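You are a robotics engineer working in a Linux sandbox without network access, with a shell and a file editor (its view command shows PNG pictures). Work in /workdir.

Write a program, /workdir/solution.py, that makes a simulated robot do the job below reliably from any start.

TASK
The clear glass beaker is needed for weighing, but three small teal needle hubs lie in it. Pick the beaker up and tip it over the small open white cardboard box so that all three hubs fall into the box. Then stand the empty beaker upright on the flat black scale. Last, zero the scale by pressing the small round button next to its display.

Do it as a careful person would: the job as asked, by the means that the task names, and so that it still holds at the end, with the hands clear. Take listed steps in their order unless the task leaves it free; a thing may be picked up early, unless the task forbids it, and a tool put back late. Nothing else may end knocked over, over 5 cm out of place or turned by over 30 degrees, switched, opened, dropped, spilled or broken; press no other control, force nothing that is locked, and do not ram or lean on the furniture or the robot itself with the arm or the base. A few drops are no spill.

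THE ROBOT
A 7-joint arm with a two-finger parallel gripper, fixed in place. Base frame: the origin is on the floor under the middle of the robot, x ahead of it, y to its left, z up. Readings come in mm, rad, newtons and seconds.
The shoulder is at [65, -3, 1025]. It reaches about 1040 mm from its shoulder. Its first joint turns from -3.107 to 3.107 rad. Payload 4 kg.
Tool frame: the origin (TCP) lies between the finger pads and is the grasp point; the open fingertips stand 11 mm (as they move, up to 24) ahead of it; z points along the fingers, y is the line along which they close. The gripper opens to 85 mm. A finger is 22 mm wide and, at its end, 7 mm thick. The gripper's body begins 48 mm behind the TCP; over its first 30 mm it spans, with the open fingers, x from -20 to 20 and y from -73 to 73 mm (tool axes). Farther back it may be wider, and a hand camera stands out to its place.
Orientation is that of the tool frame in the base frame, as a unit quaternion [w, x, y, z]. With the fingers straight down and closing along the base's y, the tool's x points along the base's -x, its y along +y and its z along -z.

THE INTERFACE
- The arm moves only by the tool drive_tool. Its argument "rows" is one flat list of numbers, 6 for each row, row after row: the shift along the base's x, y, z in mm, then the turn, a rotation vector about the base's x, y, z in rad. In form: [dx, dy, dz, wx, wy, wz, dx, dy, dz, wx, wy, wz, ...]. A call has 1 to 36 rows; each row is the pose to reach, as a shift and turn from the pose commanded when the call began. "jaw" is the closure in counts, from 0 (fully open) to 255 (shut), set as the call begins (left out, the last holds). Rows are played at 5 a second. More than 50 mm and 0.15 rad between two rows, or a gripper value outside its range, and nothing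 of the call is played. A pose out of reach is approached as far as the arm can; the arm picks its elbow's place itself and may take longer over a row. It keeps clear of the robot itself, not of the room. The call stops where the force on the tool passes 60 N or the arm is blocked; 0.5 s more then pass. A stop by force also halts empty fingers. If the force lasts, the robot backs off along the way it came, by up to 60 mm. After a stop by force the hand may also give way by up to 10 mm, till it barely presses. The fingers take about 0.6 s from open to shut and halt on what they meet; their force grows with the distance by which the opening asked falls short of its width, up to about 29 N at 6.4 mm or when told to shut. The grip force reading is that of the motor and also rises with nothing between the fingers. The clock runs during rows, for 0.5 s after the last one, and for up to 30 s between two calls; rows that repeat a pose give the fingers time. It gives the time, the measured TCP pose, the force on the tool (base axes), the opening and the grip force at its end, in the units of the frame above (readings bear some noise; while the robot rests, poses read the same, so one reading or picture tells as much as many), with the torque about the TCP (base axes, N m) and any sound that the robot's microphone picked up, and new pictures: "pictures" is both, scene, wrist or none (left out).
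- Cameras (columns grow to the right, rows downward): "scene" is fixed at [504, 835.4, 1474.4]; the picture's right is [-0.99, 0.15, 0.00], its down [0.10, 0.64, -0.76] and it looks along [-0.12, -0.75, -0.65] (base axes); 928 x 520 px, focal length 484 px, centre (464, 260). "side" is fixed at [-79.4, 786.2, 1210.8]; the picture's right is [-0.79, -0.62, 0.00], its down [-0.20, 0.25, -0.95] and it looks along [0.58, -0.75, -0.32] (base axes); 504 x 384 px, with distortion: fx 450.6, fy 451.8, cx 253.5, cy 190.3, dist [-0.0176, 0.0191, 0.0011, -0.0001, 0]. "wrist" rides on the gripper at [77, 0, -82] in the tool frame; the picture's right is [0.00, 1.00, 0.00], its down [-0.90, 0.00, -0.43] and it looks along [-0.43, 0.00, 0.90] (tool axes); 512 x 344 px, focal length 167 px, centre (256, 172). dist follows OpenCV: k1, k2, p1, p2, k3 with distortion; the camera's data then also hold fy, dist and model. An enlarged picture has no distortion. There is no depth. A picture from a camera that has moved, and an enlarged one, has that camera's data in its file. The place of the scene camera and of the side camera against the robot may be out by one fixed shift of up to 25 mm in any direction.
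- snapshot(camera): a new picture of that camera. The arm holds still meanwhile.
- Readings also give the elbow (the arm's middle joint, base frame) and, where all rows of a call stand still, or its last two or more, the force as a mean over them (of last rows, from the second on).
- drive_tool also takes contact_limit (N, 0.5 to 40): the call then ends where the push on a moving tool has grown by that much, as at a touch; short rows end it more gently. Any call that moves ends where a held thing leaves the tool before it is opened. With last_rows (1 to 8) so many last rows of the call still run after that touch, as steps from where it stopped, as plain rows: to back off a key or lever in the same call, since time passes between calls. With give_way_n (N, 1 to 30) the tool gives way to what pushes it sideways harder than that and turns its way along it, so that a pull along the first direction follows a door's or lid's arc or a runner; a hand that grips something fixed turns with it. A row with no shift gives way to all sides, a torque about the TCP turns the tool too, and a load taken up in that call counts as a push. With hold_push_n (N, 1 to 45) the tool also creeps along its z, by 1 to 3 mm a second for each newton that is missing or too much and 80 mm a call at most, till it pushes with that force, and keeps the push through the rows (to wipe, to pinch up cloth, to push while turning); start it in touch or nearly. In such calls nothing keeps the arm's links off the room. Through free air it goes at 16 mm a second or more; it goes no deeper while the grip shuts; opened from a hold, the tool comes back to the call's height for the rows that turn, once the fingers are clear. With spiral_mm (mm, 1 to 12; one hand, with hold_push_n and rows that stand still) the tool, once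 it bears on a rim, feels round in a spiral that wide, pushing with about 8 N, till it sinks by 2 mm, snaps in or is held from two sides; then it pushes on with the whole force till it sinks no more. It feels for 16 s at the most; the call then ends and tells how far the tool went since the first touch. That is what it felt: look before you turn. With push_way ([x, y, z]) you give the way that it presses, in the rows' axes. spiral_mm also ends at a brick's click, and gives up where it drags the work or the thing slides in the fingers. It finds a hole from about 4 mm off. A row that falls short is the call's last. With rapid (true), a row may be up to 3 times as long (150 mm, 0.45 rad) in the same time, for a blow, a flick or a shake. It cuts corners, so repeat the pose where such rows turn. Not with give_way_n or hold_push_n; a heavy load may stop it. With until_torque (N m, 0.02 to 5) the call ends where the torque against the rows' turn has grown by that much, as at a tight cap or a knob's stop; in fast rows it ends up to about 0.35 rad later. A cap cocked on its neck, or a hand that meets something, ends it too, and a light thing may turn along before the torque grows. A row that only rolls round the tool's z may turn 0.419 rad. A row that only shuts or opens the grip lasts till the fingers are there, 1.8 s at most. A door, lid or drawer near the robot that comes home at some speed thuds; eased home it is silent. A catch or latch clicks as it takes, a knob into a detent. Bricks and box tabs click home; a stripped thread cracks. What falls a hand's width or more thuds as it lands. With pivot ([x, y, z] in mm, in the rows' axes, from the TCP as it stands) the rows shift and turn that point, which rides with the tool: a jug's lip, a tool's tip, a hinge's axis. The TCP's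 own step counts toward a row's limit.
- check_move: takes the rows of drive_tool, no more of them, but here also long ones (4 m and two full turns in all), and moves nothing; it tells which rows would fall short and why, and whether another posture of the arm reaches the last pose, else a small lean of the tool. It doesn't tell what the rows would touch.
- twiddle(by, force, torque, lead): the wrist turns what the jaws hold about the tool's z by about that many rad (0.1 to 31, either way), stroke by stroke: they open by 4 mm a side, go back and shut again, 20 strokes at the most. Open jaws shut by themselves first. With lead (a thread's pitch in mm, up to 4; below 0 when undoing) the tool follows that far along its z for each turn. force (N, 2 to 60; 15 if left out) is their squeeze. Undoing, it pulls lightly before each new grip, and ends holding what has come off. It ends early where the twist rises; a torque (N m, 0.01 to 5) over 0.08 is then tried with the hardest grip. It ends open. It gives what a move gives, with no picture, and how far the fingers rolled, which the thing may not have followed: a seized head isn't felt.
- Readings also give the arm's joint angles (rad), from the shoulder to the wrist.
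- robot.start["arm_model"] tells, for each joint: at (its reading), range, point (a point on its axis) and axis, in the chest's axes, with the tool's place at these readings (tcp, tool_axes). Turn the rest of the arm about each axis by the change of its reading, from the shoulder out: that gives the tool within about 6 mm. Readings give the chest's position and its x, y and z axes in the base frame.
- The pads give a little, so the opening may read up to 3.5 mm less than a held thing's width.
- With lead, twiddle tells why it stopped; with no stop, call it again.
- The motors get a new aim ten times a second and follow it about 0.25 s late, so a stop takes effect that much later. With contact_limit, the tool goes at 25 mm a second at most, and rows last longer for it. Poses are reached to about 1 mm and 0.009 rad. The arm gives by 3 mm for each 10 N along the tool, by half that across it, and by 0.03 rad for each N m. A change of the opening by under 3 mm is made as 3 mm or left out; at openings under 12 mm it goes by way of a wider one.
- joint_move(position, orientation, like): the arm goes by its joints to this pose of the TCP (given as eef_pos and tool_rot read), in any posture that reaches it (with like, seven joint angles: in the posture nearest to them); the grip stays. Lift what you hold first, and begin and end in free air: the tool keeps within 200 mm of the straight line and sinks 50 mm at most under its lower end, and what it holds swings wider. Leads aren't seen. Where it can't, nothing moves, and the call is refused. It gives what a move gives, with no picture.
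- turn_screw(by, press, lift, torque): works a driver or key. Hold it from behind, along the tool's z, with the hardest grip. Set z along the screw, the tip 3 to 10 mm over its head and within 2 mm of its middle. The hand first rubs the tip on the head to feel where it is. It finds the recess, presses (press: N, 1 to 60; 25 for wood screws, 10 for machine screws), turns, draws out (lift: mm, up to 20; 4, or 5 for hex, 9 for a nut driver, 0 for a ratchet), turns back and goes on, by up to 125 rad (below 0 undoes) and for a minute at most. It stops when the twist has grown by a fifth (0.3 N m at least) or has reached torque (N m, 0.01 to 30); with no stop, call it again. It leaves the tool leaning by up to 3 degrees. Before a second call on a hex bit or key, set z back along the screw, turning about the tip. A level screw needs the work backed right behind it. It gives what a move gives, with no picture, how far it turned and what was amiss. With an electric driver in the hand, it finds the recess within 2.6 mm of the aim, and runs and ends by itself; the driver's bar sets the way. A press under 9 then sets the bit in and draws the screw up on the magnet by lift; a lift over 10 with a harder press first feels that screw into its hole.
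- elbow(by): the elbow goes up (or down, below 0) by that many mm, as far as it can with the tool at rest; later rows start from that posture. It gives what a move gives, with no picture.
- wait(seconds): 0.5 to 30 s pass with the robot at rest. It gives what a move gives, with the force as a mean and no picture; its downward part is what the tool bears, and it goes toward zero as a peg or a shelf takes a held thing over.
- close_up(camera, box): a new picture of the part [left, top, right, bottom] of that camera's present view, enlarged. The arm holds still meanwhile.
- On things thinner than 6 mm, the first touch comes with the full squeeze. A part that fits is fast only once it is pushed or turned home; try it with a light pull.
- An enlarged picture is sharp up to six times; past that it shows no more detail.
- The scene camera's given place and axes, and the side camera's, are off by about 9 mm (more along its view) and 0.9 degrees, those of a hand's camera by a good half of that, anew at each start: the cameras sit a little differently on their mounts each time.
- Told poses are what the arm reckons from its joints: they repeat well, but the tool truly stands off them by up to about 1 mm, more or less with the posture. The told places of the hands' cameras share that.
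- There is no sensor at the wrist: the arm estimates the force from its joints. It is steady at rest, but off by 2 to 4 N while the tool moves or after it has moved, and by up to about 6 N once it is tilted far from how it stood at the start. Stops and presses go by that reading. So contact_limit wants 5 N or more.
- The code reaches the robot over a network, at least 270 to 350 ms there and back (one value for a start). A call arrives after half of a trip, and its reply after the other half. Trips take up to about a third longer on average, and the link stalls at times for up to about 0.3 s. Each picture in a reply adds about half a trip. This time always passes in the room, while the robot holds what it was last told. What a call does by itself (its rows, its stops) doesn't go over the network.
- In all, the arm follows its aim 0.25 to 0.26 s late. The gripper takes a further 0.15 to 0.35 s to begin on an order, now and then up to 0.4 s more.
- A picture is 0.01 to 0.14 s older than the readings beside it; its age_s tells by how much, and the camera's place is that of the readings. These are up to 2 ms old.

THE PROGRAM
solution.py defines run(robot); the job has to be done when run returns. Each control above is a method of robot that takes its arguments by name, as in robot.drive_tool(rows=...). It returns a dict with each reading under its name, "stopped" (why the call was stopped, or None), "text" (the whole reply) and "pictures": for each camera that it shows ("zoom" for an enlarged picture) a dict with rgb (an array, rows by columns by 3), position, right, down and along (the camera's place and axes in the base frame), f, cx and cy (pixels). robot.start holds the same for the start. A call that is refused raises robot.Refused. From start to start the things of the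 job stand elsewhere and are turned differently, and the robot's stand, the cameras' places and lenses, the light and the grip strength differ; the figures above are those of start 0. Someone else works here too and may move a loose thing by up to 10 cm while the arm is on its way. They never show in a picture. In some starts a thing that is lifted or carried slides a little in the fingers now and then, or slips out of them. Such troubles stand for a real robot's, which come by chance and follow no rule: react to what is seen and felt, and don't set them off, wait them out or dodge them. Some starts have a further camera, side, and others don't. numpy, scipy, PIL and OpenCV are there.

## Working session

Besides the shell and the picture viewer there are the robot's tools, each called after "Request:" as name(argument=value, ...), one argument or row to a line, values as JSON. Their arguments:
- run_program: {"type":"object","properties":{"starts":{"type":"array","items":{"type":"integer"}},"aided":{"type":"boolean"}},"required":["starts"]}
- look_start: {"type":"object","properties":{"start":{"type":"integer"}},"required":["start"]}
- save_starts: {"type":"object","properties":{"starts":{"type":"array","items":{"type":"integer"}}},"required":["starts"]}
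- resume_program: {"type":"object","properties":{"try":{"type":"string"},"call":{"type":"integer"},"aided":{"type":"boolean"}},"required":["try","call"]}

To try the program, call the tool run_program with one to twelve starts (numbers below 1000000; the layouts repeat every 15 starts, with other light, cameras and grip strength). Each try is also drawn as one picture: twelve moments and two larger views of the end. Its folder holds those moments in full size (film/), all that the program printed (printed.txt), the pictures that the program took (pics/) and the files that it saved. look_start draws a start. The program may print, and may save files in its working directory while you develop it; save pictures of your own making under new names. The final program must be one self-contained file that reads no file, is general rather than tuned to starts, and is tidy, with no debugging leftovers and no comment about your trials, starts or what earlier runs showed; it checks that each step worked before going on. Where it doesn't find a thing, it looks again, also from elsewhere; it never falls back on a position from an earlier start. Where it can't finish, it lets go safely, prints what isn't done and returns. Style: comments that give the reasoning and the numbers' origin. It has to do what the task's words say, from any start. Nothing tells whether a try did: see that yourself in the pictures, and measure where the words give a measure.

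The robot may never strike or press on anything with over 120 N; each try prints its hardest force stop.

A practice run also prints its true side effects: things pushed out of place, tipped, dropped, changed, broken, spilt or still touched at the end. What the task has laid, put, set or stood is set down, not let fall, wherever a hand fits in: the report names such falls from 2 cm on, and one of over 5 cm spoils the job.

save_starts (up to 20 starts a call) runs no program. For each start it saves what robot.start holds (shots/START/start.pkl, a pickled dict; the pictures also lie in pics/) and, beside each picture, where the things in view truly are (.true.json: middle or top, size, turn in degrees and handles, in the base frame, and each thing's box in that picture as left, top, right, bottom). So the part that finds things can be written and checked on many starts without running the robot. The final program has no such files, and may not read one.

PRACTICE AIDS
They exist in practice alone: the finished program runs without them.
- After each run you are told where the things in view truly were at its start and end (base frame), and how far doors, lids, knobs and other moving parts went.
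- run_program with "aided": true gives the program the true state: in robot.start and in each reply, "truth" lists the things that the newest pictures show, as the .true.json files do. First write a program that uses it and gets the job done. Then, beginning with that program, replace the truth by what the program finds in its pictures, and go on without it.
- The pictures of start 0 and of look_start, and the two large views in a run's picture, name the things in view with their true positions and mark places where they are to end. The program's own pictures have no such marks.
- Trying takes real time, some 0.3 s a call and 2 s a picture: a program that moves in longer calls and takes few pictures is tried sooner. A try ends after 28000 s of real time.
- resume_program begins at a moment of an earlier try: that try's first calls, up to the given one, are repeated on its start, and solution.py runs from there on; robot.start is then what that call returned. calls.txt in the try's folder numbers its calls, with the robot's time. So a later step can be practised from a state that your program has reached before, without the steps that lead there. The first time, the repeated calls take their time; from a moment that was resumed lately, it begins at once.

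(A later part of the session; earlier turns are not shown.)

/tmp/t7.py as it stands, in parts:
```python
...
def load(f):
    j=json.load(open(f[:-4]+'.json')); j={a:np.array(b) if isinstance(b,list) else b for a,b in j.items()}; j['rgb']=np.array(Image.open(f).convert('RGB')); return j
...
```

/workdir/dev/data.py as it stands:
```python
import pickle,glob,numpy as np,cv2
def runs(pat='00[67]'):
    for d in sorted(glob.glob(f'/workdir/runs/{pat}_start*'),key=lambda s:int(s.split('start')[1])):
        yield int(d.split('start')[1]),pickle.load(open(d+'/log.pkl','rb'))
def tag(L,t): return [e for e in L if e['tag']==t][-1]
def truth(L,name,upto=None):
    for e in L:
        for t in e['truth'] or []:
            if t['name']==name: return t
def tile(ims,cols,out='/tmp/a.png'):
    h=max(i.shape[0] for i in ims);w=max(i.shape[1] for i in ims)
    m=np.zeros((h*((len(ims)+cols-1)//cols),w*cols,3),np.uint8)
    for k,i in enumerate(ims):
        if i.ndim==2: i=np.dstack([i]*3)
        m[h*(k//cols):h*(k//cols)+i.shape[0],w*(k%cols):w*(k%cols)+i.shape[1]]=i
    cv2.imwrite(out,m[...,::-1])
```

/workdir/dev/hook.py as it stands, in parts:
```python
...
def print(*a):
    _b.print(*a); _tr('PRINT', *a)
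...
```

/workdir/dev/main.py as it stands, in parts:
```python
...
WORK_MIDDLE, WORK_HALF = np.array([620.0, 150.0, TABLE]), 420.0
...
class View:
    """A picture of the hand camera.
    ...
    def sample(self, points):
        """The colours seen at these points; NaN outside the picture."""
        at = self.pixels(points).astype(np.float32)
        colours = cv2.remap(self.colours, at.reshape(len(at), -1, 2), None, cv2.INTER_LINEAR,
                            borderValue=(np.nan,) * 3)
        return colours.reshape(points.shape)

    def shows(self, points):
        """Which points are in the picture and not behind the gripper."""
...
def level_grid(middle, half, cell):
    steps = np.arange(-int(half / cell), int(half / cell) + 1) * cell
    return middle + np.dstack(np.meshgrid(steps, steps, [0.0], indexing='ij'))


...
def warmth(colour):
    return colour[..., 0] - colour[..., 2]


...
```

Request:
run_program(
  starts=[413,414,415,416,417,418,419,424],
)

```text
start 413: the program ran to its end; ended at 184 s after 79 calls; force stops 0; side effects: none; picture: runs/024_start413/film.png
truly, at the start (base frame, mm): lab beaker middle [541.0, 70.0, 797.0], turned -127.0 degrees; needle box middle [572.0, -84.0, 779.0], turned -160.0 degrees; kitchen scale pan top [415.0, 428.0, 768.0], turned 0.0 degrees; kitchen scale tare button middle [470.0, 324.0, 769.0], slid to -0.0 (shut 0.0, open 2.0); alcohol bottle cap middle [500.0, 250.0, 893.0], turned 10.0 degrees; alcohol bottle middle [500.0, 250.0, 824.0], turned 10.0 degrees
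truly, at the end (base frame, mm): lab beaker middle [418.0, 429.0, 815.0], turned -81.0 degrees; needle box middle [572.0, -84.0, 779.0], turned -160.0 degrees; kitchen scale pan top [415.0, 428.0, 768.0], turned 0.0 degrees; kitchen scale tare button middle [470.0, 324.0, 769.0], slid to -0.0 (shut 0.0, open 2.0); alcohol bottle cap middle [500.0, 250.0, 893.0], turned 10.0 degrees; alcohol bottle middle [500.0, 250.0, 824.0], turned 10.0 degrees; kitchen scale middle [415.0, 410.0, 759.0], turned 0.0 degrees; sharps bin flap middle [636.0, 328.0, 898.0], turned to 150.0 degrees (shut 0.0, open 150.0); sharps bin middle [650.0, 290.0, 817.0], turned 20.0 degrees
truly, parts that move: kitchen scale tare button slides from 0 (shut) to 2 (open) mm: -0 at the start, -0 to 0.9 on the way, -0 at the end; sharps bin flap turns from 0 (shut) to 150 (open) degrees: 150 at the start, 150 to 150 on the way, 150 at the end
Done: empty the beaker
Done: get all three hubs into the box
Done: stand the beaker on the scale
Done: zero the scale

start 414: the program ran to its end; ended at 189 s after 79 calls; force stops 0; side effects: none; picture: runs/024_start414/film.png
truly, at the start (base frame, mm): lab beaker middle [505.0, -80.0, 797.0], turned 79.0 degrees; needle box middle [639.0, -42.0, 779.0], turned -100.0 degrees; kitchen scale pan top [415.0, 428.0, 768.0], turned 0.0 degrees; kitchen scale tare button middle [470.0, 324.0, 769.0], slid to -0.0 (shut 0.0, open 2.0); alcohol bottle cap middle [500.0, 250.0, 893.0], turned 10.0 degrees; alcohol bottle middle [500.0, 250.0, 824.0], turned 10.0 degrees
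truly, at the end (base frame, mm): lab beaker middle [418.0, 428.0, 815.0], turned 150.0 degrees; needle box middle [639.0, -42.0, 779.0], turned -100.0 degrees; kitchen scale pan top [415.0, 428.0, 768.0], turned 0.0 degrees; kitchen scale tare button middle [470.0, 324.0, 769.0], slid to -0.0 (shut 0.0, open 2.0); alcohol bottle cap middle [500.0, 250.0, 893.0], turned 10.0 degrees; alcohol bottle middle [500.0, 250.0, 824.0], turned 10.0 degrees; kitchen scale middle [415.0, 410.0, 759.0], turned 0.0 degrees; sharps bin flap middle [636.0, 328.0, 898.0], turned to 150.0 degrees (shut 0.0, open 150.0); sharps bin middle [650.0, 290.0, 817.0], turned 20.0 degrees
truly, parts that move: kitchen scale tare button slides from 0 (shut) to 2 (open) mm: -0 at the start, -0 to 0.9 on the way, -0 at the end; sharps bin flap turns from 0 (shut) to 150 (open) degrees: 150 at the start, 150 to 150 on the way, 150 at the end
Done: empty the beaker
Done: get all three hubs into the box
Done: stand the beaker on the scale
Done: zero the scale

start 415: the program ran to its end; ended at 185 s after 79 calls; force stops 0; side effects: none; picture: runs/024_start415/film.png
truly, at the start (base frame, mm): lab beaker middle [431.0, 10.0, 797.0], turned -152.0 degrees; needle box middle [708.0, -10.0, 779.0], turned -84.0 degrees; kitchen scale pan top [465.0, 478.0, 768.0], turned 0.0 degrees; kitchen scale tare button middle [520.0, 374.0, 769.0], slid to -0.0 (shut 0.0, open 2.0); alcohol bottle cap middle [550.0, 300.0, 893.0], turned 10.0 degrees
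truly, at the end (base frame, mm): lab beaker middle [465.0, 480.0, 815.0], turned -69.0 degrees; needle box middle [708.0, -10.0, 779.0], turned -84.0 degrees; kitchen scale pan top [465.0, 478.0, 768.0], turned 0.0 degrees; kitchen scale tare button middle [520.0, 374.0, 769.0], slid to -0.0 (shut 0.0, open 2.0); alcohol bottle cap middle [550.0, 300.0, 893.0], turned 10.0 degrees; alcohol bottle middle [550.0, 300.0, 824.0], turned 10.0 degrees; kitchen scale middle [465.0, 460.0, 759.0], turned 0.0 degrees; sharps bin flap middle [686.0, 378.0, 898.0], turned to 150.0 degrees (shut 0.0, open 150.0); sharps bin middle [700.0, 340.0, 817.0], turned 20.0 degrees
truly, parts that move: kitchen scale tare button slides from 0 (shut) to 2 (open) mm: -0 at the start, -0 to 1.2 on the way, -0 at the end; sharps bin flap turns from 0 (shut) to 150 (open) degrees: 150 at the start, 150 to 150 on the way, 150 at the end
Done: empty the beaker
Done: get all three hubs into the box
Done: stand the beaker on the scale
Done: zero the scale

start 416: the program ran to its end; ended at 191 s after 79 calls; force stops 0; side effects: none; picture: runs/024_start416/film.png
truly, at the start (base frame, mm): lab beaker middle [606.0, -16.0, 797.0], turned 57.0 degrees; needle box middle [629.0, -143.0, 779.0], turned -109.0 degrees; kitchen scale pan top [465.0, 378.0, 768.0], turned 0.0 degrees; kitchen scale tare button middle [520.0, 274.0, 769.0], slid to -0.0 (shut 0.0, open 2.0); alcohol bottle cap middle [550.0, 200.0, 893.0], turned 10.0 degrees; alcohol bottle middle [550.0, 200.0, 824.0], turned 10.0 degrees
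truly, at the end (base frame, mm): lab beaker middle [465.0, 378.0, 815.0], turned 106.0 degrees; needle box middle [629.0, -143.0, 779.0], turned -109.0 degrees; kitchen scale pan top [465.0, 378.0, 768.0], turned 0.0 degrees; kitchen scale tare button middle [520.0, 274.0, 769.0], slid to -0.0 (shut 0.0, open 2.0); alcohol bottle cap middle [550.0, 200.0, 893.0], turned 10.0 degrees; alcohol bottle middle [550.0, 200.0, 824.0], turned 10.0 degrees; kitchen scale middle [465.0, 360.0, 759.0], turned 0.0 degrees; sharps bin flap middle [686.0, 278.0, 898.0], turned to 150.0 degrees (shut 0.0, open 150.0); sharps bin middle [700.0, 240.0, 817.0], turned 20.0 degrees
truly, parts that move: kitchen scale tare button slides from 0 (shut) to 2 (open) mm: -0 at the start, -0 to 1.5 on the way, -0 at the end; sharps bin flap turns from 0 (shut) to 150 (open) degrees: 150 at the start, 150 to 150 on the way, 150 at the end
Done: empty the beaker
Done: get all three hubs into the box
Done: stand the beaker on the scale
Done: zero the scale

start 417: the program ran to its end; ended at 591 s after 218 calls; force stops 0; side effects: hub on the floor; hub on the floor; hub on the floor; beaker broken; beaker was dropped, not set down; picture: runs/024_start417/film.png
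truly, at the start (base frame, mm): lab beaker middle [473.0, -168.0, 797.0], turned -97.0 degrees; needle box middle [629.0, -138.0, 779.0], turned -171.0 degrees; kitchen scale pan top [465.0, 378.0, 768.0], turned 0.0 degrees; kitchen scale tare button middle [520.0, 274.0, 769.0], slid to -0.0 (shut 0.0, open 2.0); alcohol bottle cap middle [550.0, 200.0, 893.0], turned 10.0 degrees; alcohol bottle middle [550.0, 200.0, 824.0], turned 10.0 degrees; sharps bin flap middle [686.0, 278.0, 898.0], turned to 150.0 degrees (shut 0.0, open 150.0); sharps bin middle [700.0, 240.0, 817.0], turned 20.0 degrees; kitchen scale middle [465.0, 360.0, 759.0], turned 0.0 degrees
truly, at the end (base frame, mm): lab beaker middle [7246.0, 6808.0, -60047.0], turned 109.0 degrees; needle box middle [629.0, -138.0, 779.0], turned -171.0 degrees; kitchen scale pan top [465.0, 378.0, 768.0], turned 0.0 degrees; kitchen scale tare button middle [520.0, 274.0, 769.0], slid to -0.0 (shut 0.0, open 2.0); alcohol bottle cap middle [550.0, 200.0, 893.0], turned 10.0 degrees; alcohol bottle middle [550.0, 200.0, 824.0], turned 10.0 degrees; sharps bin flap middle [686.0, 278.0, 898.0], turned to 150.0 degrees (shut 0.0, open 150.0); sharps bin middle [700.0, 240.0, 817.0], turned 20.0 degrees; fishing line spool middle [865.0, 62.0, 760.0], turned 30.0 degrees; brown line middle [885.0, 13.0, 751.0]; offcut end middle [938.0, 30.0, 750.0], turned -82.0 degrees; kitchen scale middle [465.0, 360.0, 759.0], turned 0.0 degrees
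truly, parts that move: kitchen scale tare button slides from 0 (shut) to 2 (open) mm: -0 at the start, -0 to -0 on the way, -0 at the end; sharps bin flap turns from 0 (shut) to 150 (open) degrees: 150 at the start, 150 to 150 on the way, 150 at the end
Setback: a move ended early: stopped in row 5: the held thing left the tool; the commanded pose is now the measured one.
Setback: the beaker was not found standing on the table.
Setback: the beaker was not found standing on the table.
Setback: the beaker was not found standing on the table.
Setback: the beaker was not found standing on the table.
Setback: the beaker was not found standing on the table.
Setback: the beaker was not found standing on the table.
Setback: the beaker was not found standing on the table.
Not done: empty the beaker
Not done: get all three hubs into the box
Not done: stand the beaker on the scale
Not done: zero the scale

start 418: the program ran to its end; ended at 184 s after 79 calls; force stops 0; side effects: none; picture: runs/024_start418/film.png
truly, at the start (base frame, mm): lab beaker middle [483.0, -138.0, 797.0], turned 170.0 degrees; needle box middle [688.0, -156.0, 779.0], turned 92.0 degrees; kitchen scale pan top [465.0, 378.0, 768.0], turned 0.0 degrees; kitchen scale tare button middle [520.0, 274.0, 769.0], slid to -0.0 (shut 0.0, open 2.0); alcohol bottle cap middle [550.0, 200.0, 893.0], turned 10.0 degrees
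truly, at the end (base frame, mm): lab beaker middle [469.0, 378.0, 815.0], turned -114.0 degrees; needle box middle [688.0, -156.0, 779.0], turned 92.0 degrees; kitchen scale pan top [465.0, 378.0, 768.0], turned 0.0 degrees; kitchen scale tare button middle [520.0, 274.0, 769.0], slid to -0.0 (shut 0.0, open 2.0); alcohol bottle cap middle [550.0, 200.0, 893.0], turned 10.0 degrees; alcohol bottle middle [550.0, 200.0, 824.0], turned 10.0 degrees; kitchen scale middle [465.0, 360.0, 759.0], turned 0.0 degrees; sharps bin flap middle [686.0, 278.0, 898.0], turned to 150.0 degrees (shut 0.0, open 150.0); sharps bin middle [700.0, 240.0, 817.0], turned 20.0 degrees
truly, parts that move: kitchen scale tare button slides from 0 (shut) to 2 (open) mm: -0 at the start, -0 to 1.1 on the way, -0 at the end; sharps bin flap turns from 0 (shut) to 150 (open) degrees: 150 at the start, 150 to 150 on the way, 150 at the end
Done: empty the beaker
Done: get all three hubs into the box
Done: stand the beaker on the scale
Done: zero the scale

start 419: the program ran to its end; ended at 184 s after 79 calls; force stops 0; side effects: none; picture: runs/024_start419/film.png
truly, at the start (base frame, mm): lab beaker middle [683.0, 78.0, 797.0], turned 122.0 degrees; needle box middle [543.0, -43.0, 779.0], turned -102.0 degrees; kitchen scale pan top [465.0, 428.0, 768.0], turned 0.0 degrees; kitchen scale tare button middle [520.0, 324.0, 769.0], slid to -0.0 (shut 0.0, open 2.0); alcohol bottle cap middle [550.0, 250.0, 893.0], turned 10.0 degrees
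truly, at the end (base frame, mm): lab beaker middle [470.0, 430.0, 815.0], turned 156.0 degrees; needle box middle [543.0, -43.0, 779.0], turned -102.0 degrees; kitchen scale pan top [465.0, 428.0, 768.0], turned 0.0 degrees; kitchen scale tare button middle [520.0, 324.0, 769.0], slid to -0.0 (shut 0.0, open 2.0); alcohol bottle cap middle [550.0, 250.0, 893.0], turned 10.0 degrees; alcohol bottle middle [550.0, 250.0, 824.0], turned 10.0 degrees; kitchen scale middle [465.0, 410.0, 759.0], turned 0.0 degrees; sharps bin flap middle [686.0, 328.0, 898.0], turned to 150.0 degrees (shut 0.0, open 150.0); sharps bin middle [700.0, 290.0, 817.0], turned 20.0 degrees
truly, parts that move: kitchen scale tare button slides from 0 (shut) to 2 (open) mm: -0 at the start, -0 to 1.4 on the way, -0 at the end; sharps bin flap turns from 0 (shut) to 150 (open) degrees: 150 at the start, 150 to 150 on the way, 150 at the end
Done: empty the beaker
Done: get all three hubs into the box
Done: stand the beaker on the scale
Done: zero the scale

start 424: the program ran to its end; ended at 299 s after 121 calls; force stops 0; side effects: none; picture: runs/024_start424/film.png
truly, at the start (base frame, mm): lab beaker middle [413.0, 3.0, 797.0], turned 76.0 degrees; needle box middle [733.0, -52.0, 779.0], turned -86.0 degrees; kitchen scale pan top [415.0, 428.0, 768.0], turned 0.0 degrees; kitchen scale tare button middle [470.0, 324.0, 769.0], slid to -0.0 (shut 0.0, open 2.0); alcohol bottle cap middle [500.0, 250.0, 893.0], turned 10.0 degrees
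truly, at the end (base frame, mm): lab beaker middle [417.0, 428.0, 815.0], turned 151.0 degrees; needle box middle [733.0, -52.0, 779.0], turned -86.0 degrees; kitchen scale pan top [415.0, 428.0, 768.0], turned 0.0 degrees; kitchen scale tare button middle [470.0, 324.0, 769.0], slid to -0.0 (shut 0.0, open 2.0); alcohol bottle cap middle [500.0, 250.0, 893.0], turned 10.0 degrees; alcohol bottle middle [500.0, 250.0, 824.0], turned 10.0 degrees; kitchen scale middle [415.0, 410.0, 759.0], turned 0.0 degrees; sharps bin flap middle [636.0, 328.0, 898.0], turned to 150.0 degrees (shut 0.0, open 150.0); sharps bin middle [650.0, 290.0, 817.0], turned 20.0 degrees
truly, parts that move: kitchen scale tare button slides from 0 (shut) to 2 (open) mm: -0 at the start, -0 to 1.4 on the way, -0 at the end; sharps bin flap turns from 0 (shut) to 150 (open) degrees: 150 at the start, 150 to 150 on the way, 150 at the end
Setback: the beaker has slid too far in the fingers.
Done: empty the beaker
Done: get all three hubs into the box
Done: stand the beaker on the scale
Done: zero the scale
```

View /workdir/runs/024_start417/film.png

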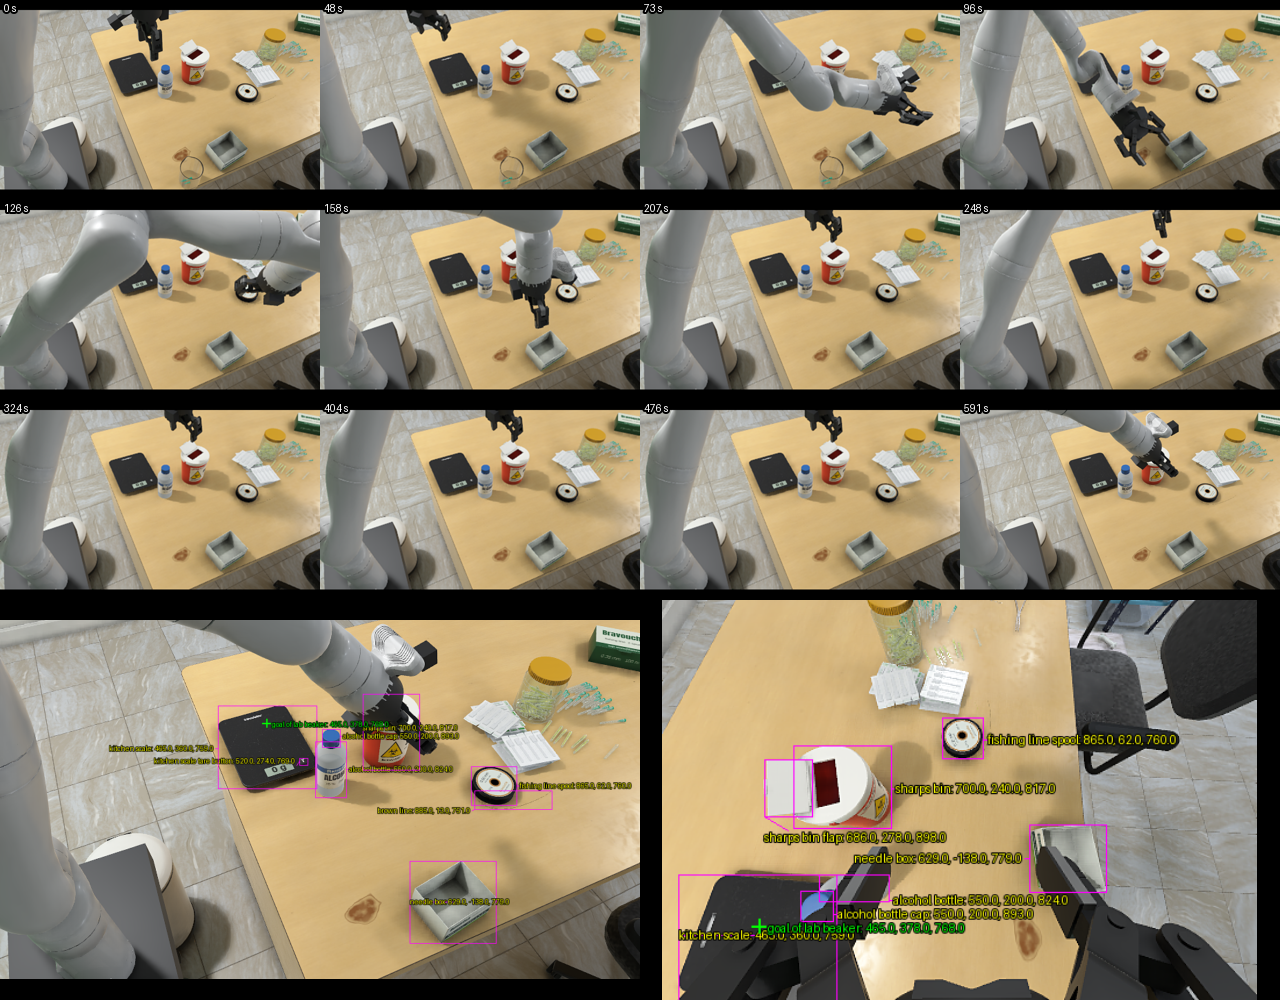

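```bash
cd /workdir && sed -n 19,50p runs/024_start417/calls.txt; ls runs/024_start417/pics | grep png | head -40; ls runs/024_start417/film
```

```text
19 66.2 s joint_move
20 66.6 s close_up
21 72.6 s joint_move
22 77.1 s drive_tool
23 78.8 s drive_tool
24 79.1 s close_up
25 80.7 s drive_tool
26 81.0 s close_up
27 84.1 s drive_tool
28 84.3 s close_up
29 87.2 s drive_tool
30 87.5 s close_up
31 89.4 s drive_tool
32 89.7 s close_up
33 93.0 s drive_tool
34 95.9 s drive_tool
35 97.9 s drive_tool
36 99.1 s drive_tool
37 101.1 s drive_tool
38 105.3 s drive_tool
39 111.1 s joint_move
40 111.5 s close_up
41 111.9 s close_up
42 116.6 s joint_move
43 116.9 s close_up
44 117.4 s close_up
45 126.1 s joint_move
46 126.4 s close_up
47 127.0 s close_up
48 136.9 s joint_move
49 137.2 s close_up
50 140.8 s joint_move
000_scene.png
000_side.png
000_wrist.png
004_zoom.png
005_zoom.png
007_zoom.png
008_zoom.png
011_zoom.png
012_zoom.png
015_zoom.png
017_zoom.png
020_zoom.png
023_zoom.png
026_zoom.png
032_zoom.png
034_zoom.png
037_zoom.png
039_zoom.png
042_zoom.png
053_zoom.png
054_zoom.png
056_zoom.png
058_zoom.png
061_zoom.png
062_zoom.png
065_zoom.png
067_zoom.png
070_zoom.png
072_zoom.png
076_zoom.png
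077_zoom.png
078_zoom.png
079_zoom.png
081_zoom.png
082_zoom.png
083_zoom.png
084_zoom.png
089_zoom.png
090_zoom.png
092_zoom.png
00_0s.png
01_48s.png
02_73s.png
03_96s.png
04_126s.png
05_158s.png
06_207s.png
07_248s.png
08_324s.png
09_404s.png
10_476s.png
11_591s.png
```

```bash
cd /workdir/runs/024_start417/pics && python3 - <<'E'
import cv2,numpy as np
ims=[cv2.resize(cv2.imread(f'{k:03d}_zoom.png'),(768,516)) for k in (34,37,39,42)]
cv2.imwrite('/tmp/a.png',np.vstack([np.hstack(ims[:2]),np.hstack(ims[2:])]))
E
cd /workdir; cp solution.py dev/main_v6.py; cat > solution.py <<'E'
import numpy as np
def run(robot):
    s=robot.start
    print(s['text'][:900])
    r=robot.snapshot(camera='side')
    r=robot.snapshot(camera='scene')
E
```

```text
(no output)
```

View /tmp/a.png

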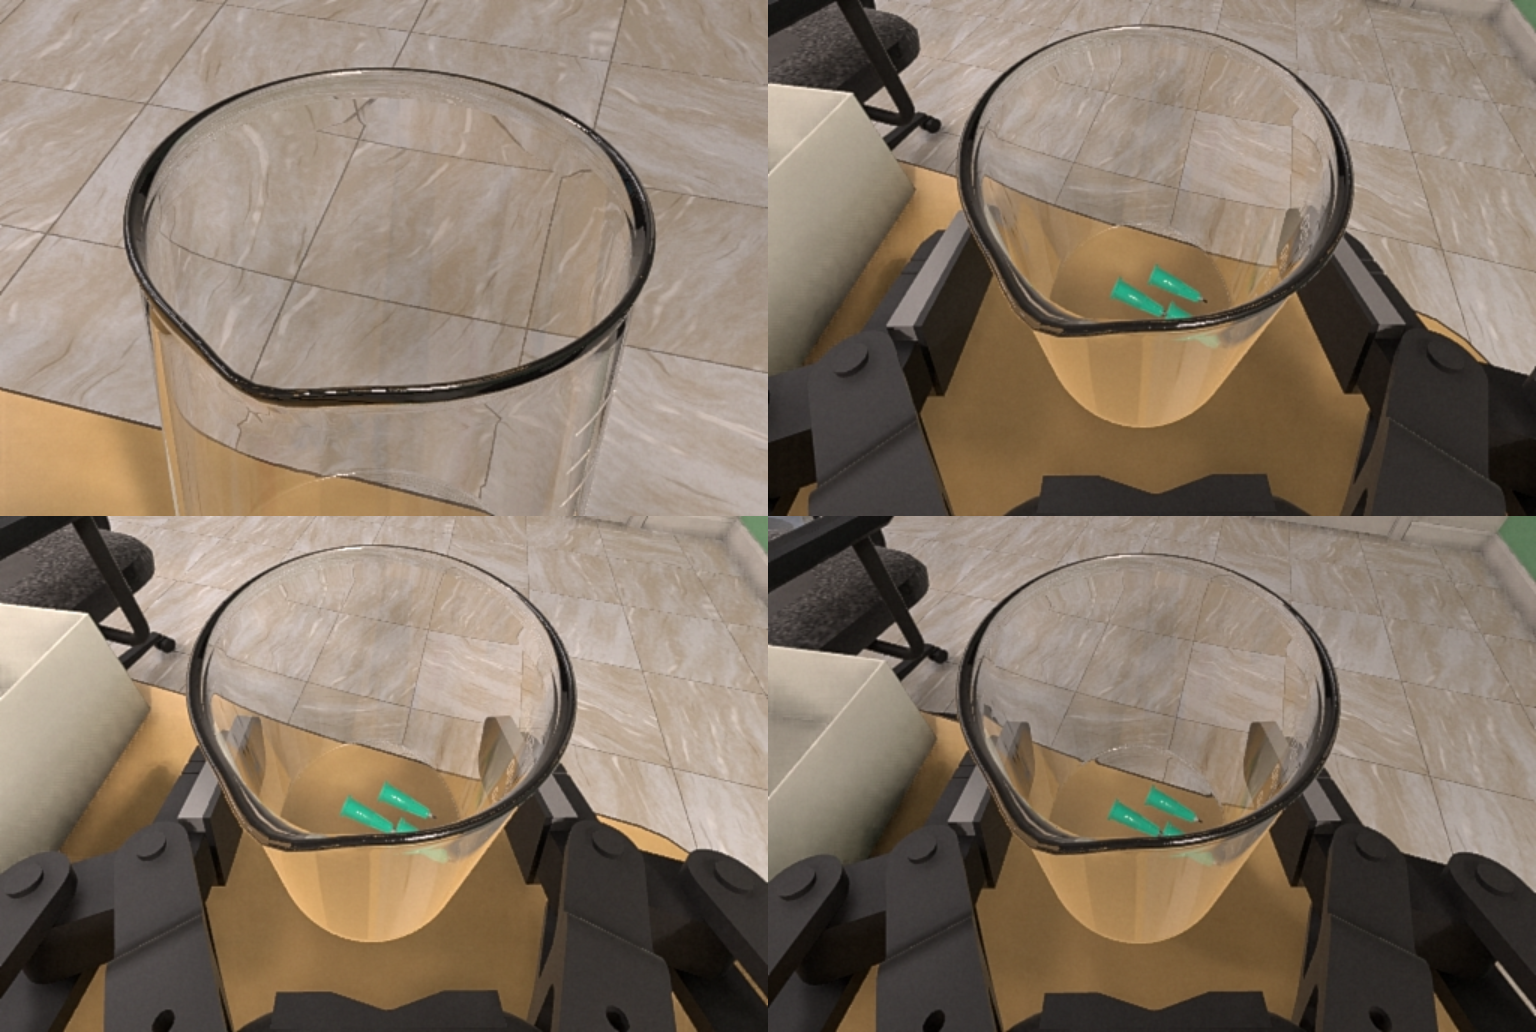

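Request:
resume_program(
  try="024_start417",
  call=33,
  aided=true,
)

```text
start 417: the program ran to its end; ended at 94 s after 2 calls; force stops 0; side effects: hub on the floor; hub on the floor; hub on the floor; beaker broken; beaker was dropped, not set down; picture: runs/025_start417/film.png
truly, at the start (base frame, mm): lab beaker middle [473.0, -168.0, 797.0], turned -97.0 degrees; needle box middle [629.0, -138.0, 779.0], turned -171.0 degrees; kitchen scale pan top [465.0, 378.0, 768.0], turned 0.0 degrees; kitchen scale tare button middle [520.0, 274.0, 769.0], slid to -0.0 (shut 0.0, open 2.0); alcohol bottle cap middle [550.0, 200.0, 893.0], turned 10.0 degrees; alcohol bottle middle [550.0, 200.0, 824.0], turned 10.0 degrees; sharps bin flap middle [686.0, 278.0, 898.0], turned to 150.0 degrees (shut 0.0, open 150.0); sharps bin middle [700.0, 240.0, 817.0], turned 20.0 degrees; kitchen scale middle [465.0, 360.0, 759.0], turned 0.0 degrees
truly, at the end (base frame, mm): lab beaker middle [7246.0, 6808.0, -60047.0], turned 109.0 degrees; needle box middle [629.0, -138.0, 779.0], turned -171.0 degrees; kitchen scale pan top [465.0, 378.0, 768.0], turned 0.0 degrees; kitchen scale tare button middle [520.0, 274.0, 769.0], slid to -0.0 (shut 0.0, open 2.0); alcohol bottle cap middle [550.0, 200.0, 893.0], turned 10.0 degrees; alcohol bottle middle [550.0, 200.0, 824.0], turned 10.0 degrees
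truly, parts that move: kitchen scale tare button slides from 0 (shut) to 2 (open) mm: -0 at the start, -0 to -0 on the way, -0 at the end; sharps bin flap turns from 0 (shut) to 150 (open) degrees: 150 at the start, 150 to 150 on the way, 150 at the end
time: 93.0
eef_pos: [472.1, -164.3, 939.5]
tool_rot: [0.34, 0.66, -0.483, 0.464]
wrist_force: [-0.4, -0.4, 0.0]
wrist_torque: [-0.02, 0.02, 0.03]
grip_width: 18.8
finger_force: 0.0
joint angles: [0.667, 0.726, 0.461, 2.222, -1.759, -0.949, 0.307]
elbow: [284.9, 170.2, 1336.8]
joints allow a turn about the tool's z of: [4.538, -2.793]
chest position: [0.1, 0.1, 1024.9]
chest axes: [[1.0, 0.0, 0.0], [0.0, 1.0, 0.0], [0.0, 0.0, 1.0]]
heard: crash, thud, thud
stopped in row 5: the held thing left the tool; the commanded pose is now the measured one
```

```bash
cd /workdir && cat > solution.py <<'E'
import numpy as np
H=60
def run(robot):
    def tell(r,tag):
        r=robot.snapshot(camera='scene'); r2=robot.snapshot(camera='wrist')
        print(tag,[(t['name'][:10],np.round(t['centre']).tolist(),t.get('tilt')) for t in r['truth']+r2['truth'] if 'beaker' in t['name'] or 'hub' in t['name']])
    up=lambda h:[v for k in range(1,7) for v in (0,0,h*k/6,0,0,0)]
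    z0=robot.start['eef_pos'][2]-20
    robot.drive_tool(rows=up(-20))
    for h in (50,80,110,140):
        robot.drive_tool(rows=up(h))
        r=robot.drive_tool(rows=[0.0]*36,jaw=20)
        print(h,r['grip_width'],[l for l in r['text'].split('\n') if 'heard' in l]); tell(r,h)
        r=robot.snapshot(camera='scene')
        b=[t for t in r['truth'] if 'beaker' in t['name']]
        if not b or b[0]['tilt']>5: break
        robot.drive_tool(rows=[0.0]*36,jaw=0)
        d=np.array(b[0]['centre'][:2])-np.array(robot.start['eef_pos'][:2])
        if h==50: base=np.array([541.,70.])
        s=np.array(b[0]['centre'][:2],float)-base; base=base+s
        robot.drive_tool(rows=[s[0],s[1],0,0,0,0]*2)
        robot.drive_tool(rows=up(-h))
        robot.drive_tool(rows=[0.0]*36,jaw=255)
E
```

```text
(no output)
```

Request:
resume_program(
  try="024_start413",
  call=32,
  aided=true,
)

```text
start 413: the program ran to its end; ended at 111 s after 15 calls; force stops 0; side effects: beaker tipped; beaker was dropped, not set down; picture: runs/026_start413/film.png
truly, at the start (base frame, mm): lab beaker middle [541.0, 70.0, 797.0], turned -127.0 degrees; needle box middle [572.0, -84.0, 779.0], turned -160.0 degrees; kitchen scale pan top [415.0, 428.0, 768.0], turned 0.0 degrees; kitchen scale tare button middle [470.0, 324.0, 769.0], slid to -0.0 (shut 0.0, open 2.0); alcohol bottle cap middle [500.0, 250.0, 893.0], turned 10.0 degrees; alcohol bottle middle [500.0, 250.0, 824.0], turned 10.0 degrees
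truly, at the end (base frame, mm): lab beaker middle [647.0, 22.0, 783.0], turned -121.0 degrees; needle box middle [572.0, -84.0, 779.0], turned -160.0 degrees; kitchen scale pan top [415.0, 428.0, 768.0], turned 0.0 degrees; kitchen scale tare button middle [470.0, 324.0, 769.0], slid to -0.0 (shut 0.0, open 2.0); alcohol bottle cap middle [500.0, 250.0, 893.0], turned 10.0 degrees; alcohol bottle middle [500.0, 250.0, 824.0], turned 10.0 degrees; sharps bin middle [650.0, 290.0, 817.0], turned 20.0 degrees; sharps bin flap middle [636.0, 328.0, 898.0], turned to 150.0 degrees (shut 0.0, open 150.0); fishing line spool middle [815.0, 112.0, 760.0], turned 30.0 degrees; brown line middle [835.0, 63.0, 751.0]; kitchen scale middle [415.0, 410.0, 759.0], turned 0.0 degrees; empty blister strip middle [932.0, 169.0, 753.0], turned -94.0 degrees; empty blister strip middle [942.0, 162.0, 778.0], turned -9.0 degrees; empty blister strip middle [939.0, 169.0, 759.0], turned -99.0 degrees; empty blister strip middle [948.0, 163.0, 772.0], turned -98.0 degrees; empty blister strip middle [944.0, 166.0, 765.0], turned -3.0 degrees
truly, parts that move: kitchen scale tare button slides from 0 (shut) to 2 (open) mm: -0 at the start, -0 to -0 on the way, -0 at the end; sharps bin flap turns from 0 (shut) to 150 (open) degrees: 150 at the start, 150 to 150 on the way, 150 at the end
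50 78.4 []
50 [('lab beaker', [553.0, 68.0, 797.0], 0), ('lab beaker', [553.0, 68.0, 797.0], 0)]
80 78.8 []
80 [('lab beaker', [647.0, 22.0, 783.0], 89), ('lab beaker', [647.0, 22.0, 783.0], 89)]
```

```bash
cd /workdir && cp dev/main_v6.py solution.py && cat dev/ed.py && cat dev/lib.py | head -60; python3 - <<'E'
import pickle,glob,re,numpy as np
seen={}
for d in sorted(glob.glob('/workdir/runs/0*_start*')):
    try: L=pickle.load(open(d+'/log.pkl','rb'))
    except Exception: continue
    if not isinstance(L,list) or not L or not isinstance(L[0],dict) or 'tag' not in L[0]: continue
    n=int(re.findall(r'\d+$',d)[0])%15
    if any(e.get('table') for e in L): seen[n]=d
print({k:v.split('/')[-1] for k,v in sorted(seen.items())})
E
ls runs/024_start413/pics | head -20; cat runs/024_start413/pics/004_zoom.json
```

```text
class Ed:
    def __init__(s,p='/workdir/dev/main.py'): s.p=p; s.t=open(p).read()
    def rep(s,a,b,n=1):
        assert s.t.count(a)==n,(a,s.t.count(a)); s.t=s.t.replace(a,b)
    def span(s,a,b,new):
        i=s.t.index(a); j=s.t.index(b,i); s.t=s.t[:i]+new+s.t[j:]
    def save(s): open(s.p,'w').write(s.t)
import sys; sys.path.insert(0,'/workdir/dev')
from data import *
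import time
from main import *
np.set_printoptions(suppress=True,precision=2,linewidth=200)
def rgb(pic,gam=0.7): return (255*(pic['rgb']/255.)**gam).astype(np.uint8)
def dots(im,view,pts,col=(255,0,0)):
    for u in view.pixels(pts).reshape(-1,2): cv2.circle(im,tuple(int(v) for v in np.clip(np.round(u),-999,9999)),1,col,-1)
    return im
def view_of(e,point=None):
    blur=0.6 if point is None else max(0.6,0.4*e['pic']['f']/np.linalg.norm(point-e['pic']['position']))
    return View(e['pic'],e['width'],e['offset'],e['wood'],blur)
def true(e,name): return next((t for t in e['truth'] or [] if t['name']==name),None)
def allruns(*pats):
    for p in pats:
        for n,L in runs(p): yield f'{p}/{n}',L
class FakeEyes(Eyes):
    def __init__(s,e):
        s.e=e; s.arm=type('A',(),dict(pose=e['pose'],opening=e['width'])); s.offset=e['offset']; s.wood=e['wood']; s.table=Solid(**e['table'])
    def close_up(s,point,radius,axes=None): s.v=view_of(s.e,point); return s.v
{0: '019_start105', 1: '009_start1', 2: '011_start2', 3: '020_start3', 4: '019_start214', 5: '019_start305', 6: '013_start6', 7: '011_start7', 8: '020_start8', 9: '010_start9', 10: '013_start10', 11: '019_start11', 12: '020_start12', 13: '011_start13', 14: '019_start14'}
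000_scene.json
000_scene.png
000_side.json
000_side.png
000_wrist.json
000_wrist.png
004_zoom.json
004_zoom.png
005_zoom.json
005_zoom.png
007_zoom.json
007_zoom.png
008_zoom.json
008_zoom.png
011_zoom.json
011_zoom.png
012_zoom.json
012_zoom.png
015_zoom.json
015_zoom.png
{"position": [424.5, 355.2, 1165.9], "right": [0.7096, -0.7046, 0.0004], "down": [-0.7046, -0.7096, 0.0079], "along": [-0.0052, -0.0058, -1.0], "f": 166.6, "cx": 256.0, "cy": 172.0, "age_s": 0.032}
```

```bash
cd /workdir && cat > dev/mklay.py <<'E'
import pickle,numpy as np
R={0: '019_start105', 1: '009_start1', 2: '011_start2', 3: '020_start3', 4: '019_start214', 5: '019_start305', 6: '013_start6', 7: '011_start7', 8: '020_start8', 9: '010_start9', 10: '013_start10', 11: '019_start11', 12: '020_start12', 13: '011_start13', 14: '019_start14'}
out={}
for n,d in R.items():
    L=pickle.load(open(f'/workdir/runs/{d}/log.pkl','rb'))
    T={}
    for e in L[:14]:
        for t in e['truth'] or []: T.setdefault(t['name'],t)
    e=next(e for e in L if e.get('table'))
    out[n]=dict(wide=[L[k]['pic'] for k in (0,2,4)],offset=e['offset'],wood=e['wood'],table=e['table'],T=T)
    print(n,[L[k]['tag'] for k in (0,)],{k:(np.round(v['centre'][:2]).astype(int).tolist()) for k,v in T.items() if k in('lab beaker','needle box','kitchen scale','fishing line spool')},np.round(e['table']['place']),np.round(e['table']['half']),round(e['table']['yaw']))
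print(T['needle box'], list(T))
pickle.dump(out,open('/workdir/dev/layouts.pkl','wb'))
E
python3 dev/mklay.py; cat > /tmp/m1.py <<'E'
import sys; sys.path.insert(0,'/workdir/dev')
import pickle,cv2,numpy as np
from main import *
LAY=pickle.load(open('/workdir/dev/layouts.pkl','rb'))
ims=[]
for n,l in LAY.items():
    views=[View(p,85,l['offset'],l['wood']) for p in l['wide']]
    area=level_grid(WORK_MIDDLE,WORK_HALF,10.0)
    wood=[v.shows(area)&(np.abs(warmth(v.sample(area)))<0.2) for v in views]
    w=cv2.morphologyEx(np.uint8(np.any(wood,axis=0)),cv2.MORPH_OPEN,np.ones((3,3)))
    im=cv2.resize(np.dstack([w*200]*3),None,fx=4,fy=4,interpolation=0)
    for k,t in l['T'].items():
        u=((np.array(t['centre'][:2])-WORK_MIDDLE[:2]+WORK_HALF)/10*4+2).astype(int)
        cv2.circle(im,(u[1],u[0]),3,(0,0,255) if 'beaker' in k else (255,0,0),-1)
    cv2.putText(im,str(n),(3,20),0,0.7,(0,255,0),2); ims.append(im)
cv2.imwrite('/tmp/a.png',np.vstack([np.hstack(ims[k:k+5]) for k in (0,5,10)]))
E
python3 /tmp/m1.py
```

```text
0 ['look_round/survey'] {'lab beaker': [414, -79], 'needle box': [636, -83], 'kitchen scale': [465, 410], 'fishing line spool': [865, 112]} [695. 210.] [345. 360.] 0
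1 ['look_round/survey'] {'lab beaker': [412, 48], 'needle box': [622, -101], 'kitchen scale': [465, 410], 'fishing line spool': [865, 112]} [695. 210.] [360. 345.] 90
2 ['look_round/survey'] {'lab beaker': [534, -81], 'needle box': [789, -5], 'kitchen scale': [515, 410], 'fishing line spool': [915, 112]} [715. 210.] [325. 360.] 0
3 ['look_round/survey'] {'lab beaker': [577, -69], 'needle box': [547, 64], 'kitchen scale': [465, 410], 'fishing line spool': [865, 112]} [695. 210.] [345. 360.] 0
4 ['look_round/survey'] {'lab beaker': [413, 3], 'needle box': [733, -52], 'kitchen scale': [415, 410], 'fishing line spool': [815, 112]} [655. 210.] [360. 385.] 90
5 ['look_round/survey'] {'lab beaker': [600, 65], 'needle box': [723, 42], 'kitchen scale': [515, 410], 'fishing line spool': [915, 112]} [715. 205.] [365. 325.] 90
6 ['look_round/survey'] {'lab beaker': [498, -2], 'needle box': [831, -11], 'kitchen scale': [465, 460], 'fishing line spool': [865, 162]} [695. 235.] [335. 345.] 90
7 ['look_round/survey'] {'lab beaker': [485, -144], 'needle box': [665, -63], 'kitchen scale': [465, 360], 'fishing line spool': [865, 62]} [695. 185.] [385. 345.] 90
8 ['look_round/survey'] {'lab beaker': [541, 70], 'needle box': [572, -84], 'kitchen scale': [415, 410], 'fishing line spool': [815, 112]} [670. 210.] [360. 370.] 90
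9 ['look_round/survey'] {'lab beaker': [505, -80], 'needle box': [639, -42], 'kitchen scale': [415, 410], 'fishing line spool': [815, 112]} [660. 210.] [360. 380.] 90
10 ['look_round/survey'] {'lab beaker': [431, 10], 'needle box': [708, -10], 'kitchen scale': [465, 460], 'fishing line spool': [865, 162]} [695. 235.] [345. 335.] 0
11 ['look_round/survey'] {'lab beaker': [606, -16], 'needle box': [629, -143], 'kitchen scale': [465, 360], 'fishing line spool': [865, 62]} [695. 185.] [385. 345.] 90
12 ['look_round/survey'] {'lab beaker': [473, -168], 'needle box': [629, -138], 'kitchen scale': [465, 360], 'fishing line spool': [865, 62]} [695. 185.] [385. 345.] 90
13 ['look_round/survey'] {'lab beaker': [483, -138], 'needle box': [688, -156], 'kitchen scale': [465, 360], 'fishing line spool': [865, 62]} [695. 185.] [385. 345.] 90
14 ['look_round/survey'] {'lab beaker': [683, 78], 'needle box': [543, -43], 'kitchen scale': [465, 410], 'fishing line spool': [865, 112]} [695. 210.] [345. 360.] 0
{'name': 'needle box', 'centre': [543.0, -43.0, 779.0], 'size': [105.0, 85.0, 58.0], 'yaw': -102.0, 'tilt': 0, 'foot_top_z': [750.0, 808.0]} ['lab beaker', 'needle box', 'kitchen scale pan', 'kitchen scale tare button', 'alcohol bottle cap', 'alcohol bottle', 'kitchen scale', 'sharps bin flap', 'sharps bin', 'fishing line spool', 'empty blister strip', 'broken needle hub', 'brown line']Traceback (most recent call last):
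  File "/tmp/m1.py", line 13, in <module>
    u=((np.array(t['centre'][:2])-WORK_MIDDLE[:2]+WORK_HALF)/10*4+2).astype(int)
                 ~^^^^^^^^^^
KeyError: 'centre'
```

View /tmp/a.png

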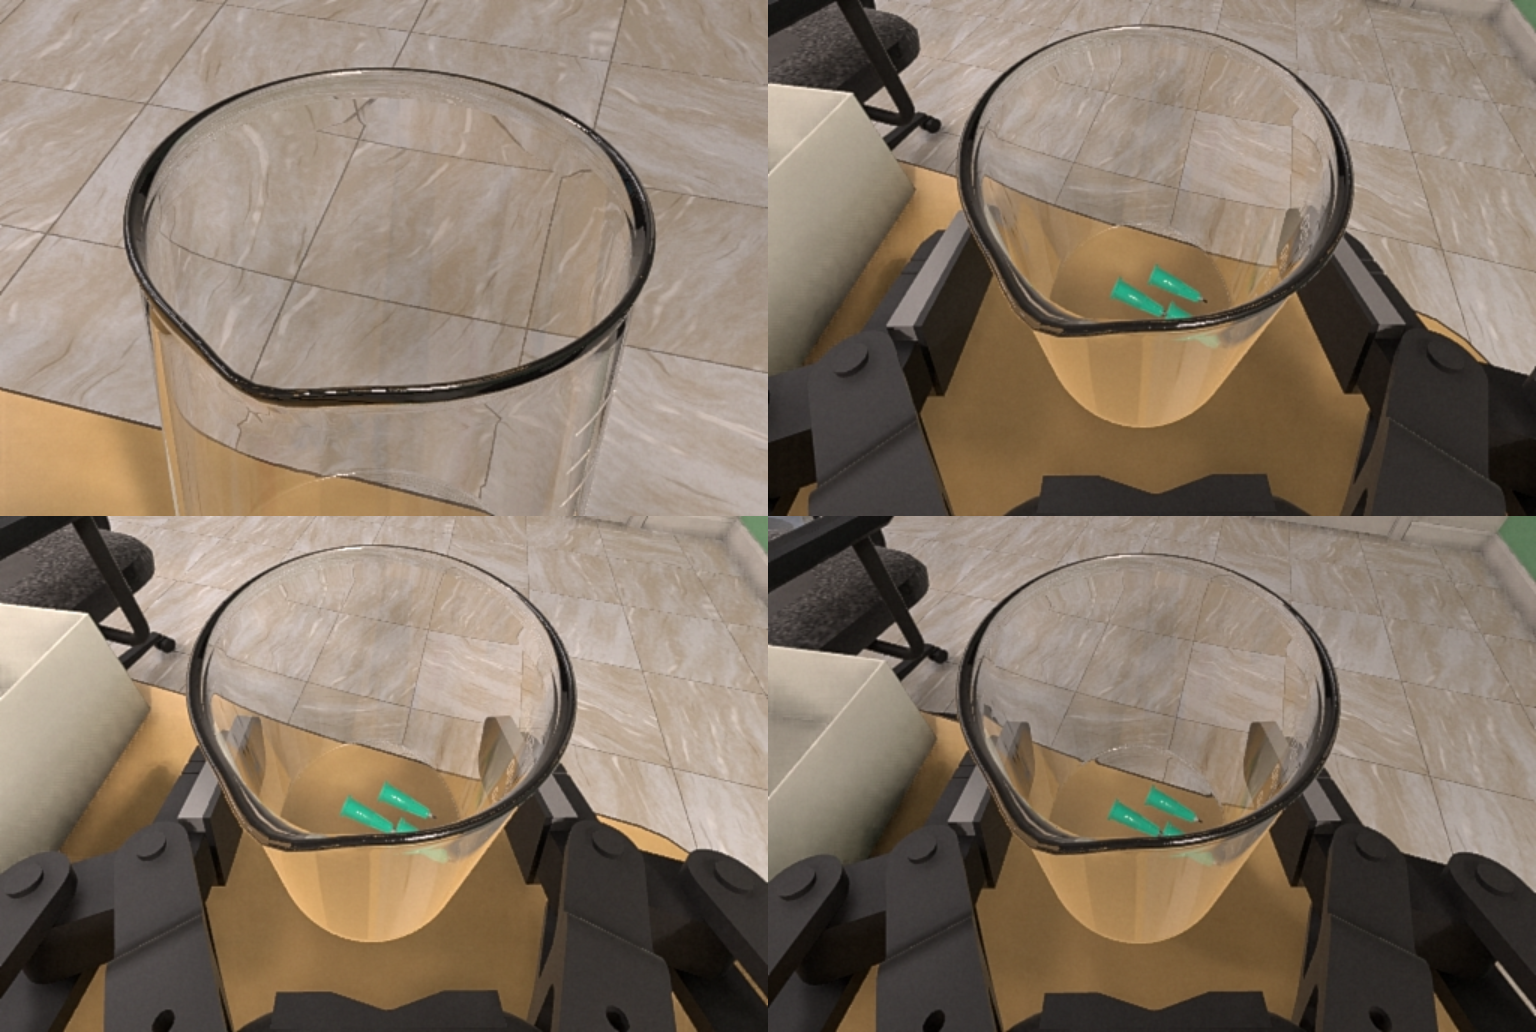

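```bash
cd /workdir && sed -i "s/    for k,t in l\['T'\].items():/    for k,t in [(k,t) for k,t in l['T'].items() if 'centre' in t and 'hub' not in k]:/" /tmp/m1.py && python3 /tmp/m1.py && python3 -c "
import cv2; im=cv2.imread('/tmp/a.png'); cv2.imwrite('/tmp/a.png',cv2.resize(im,None,fx=0.75,fy=0.75))"
```

```text
(no output)
```

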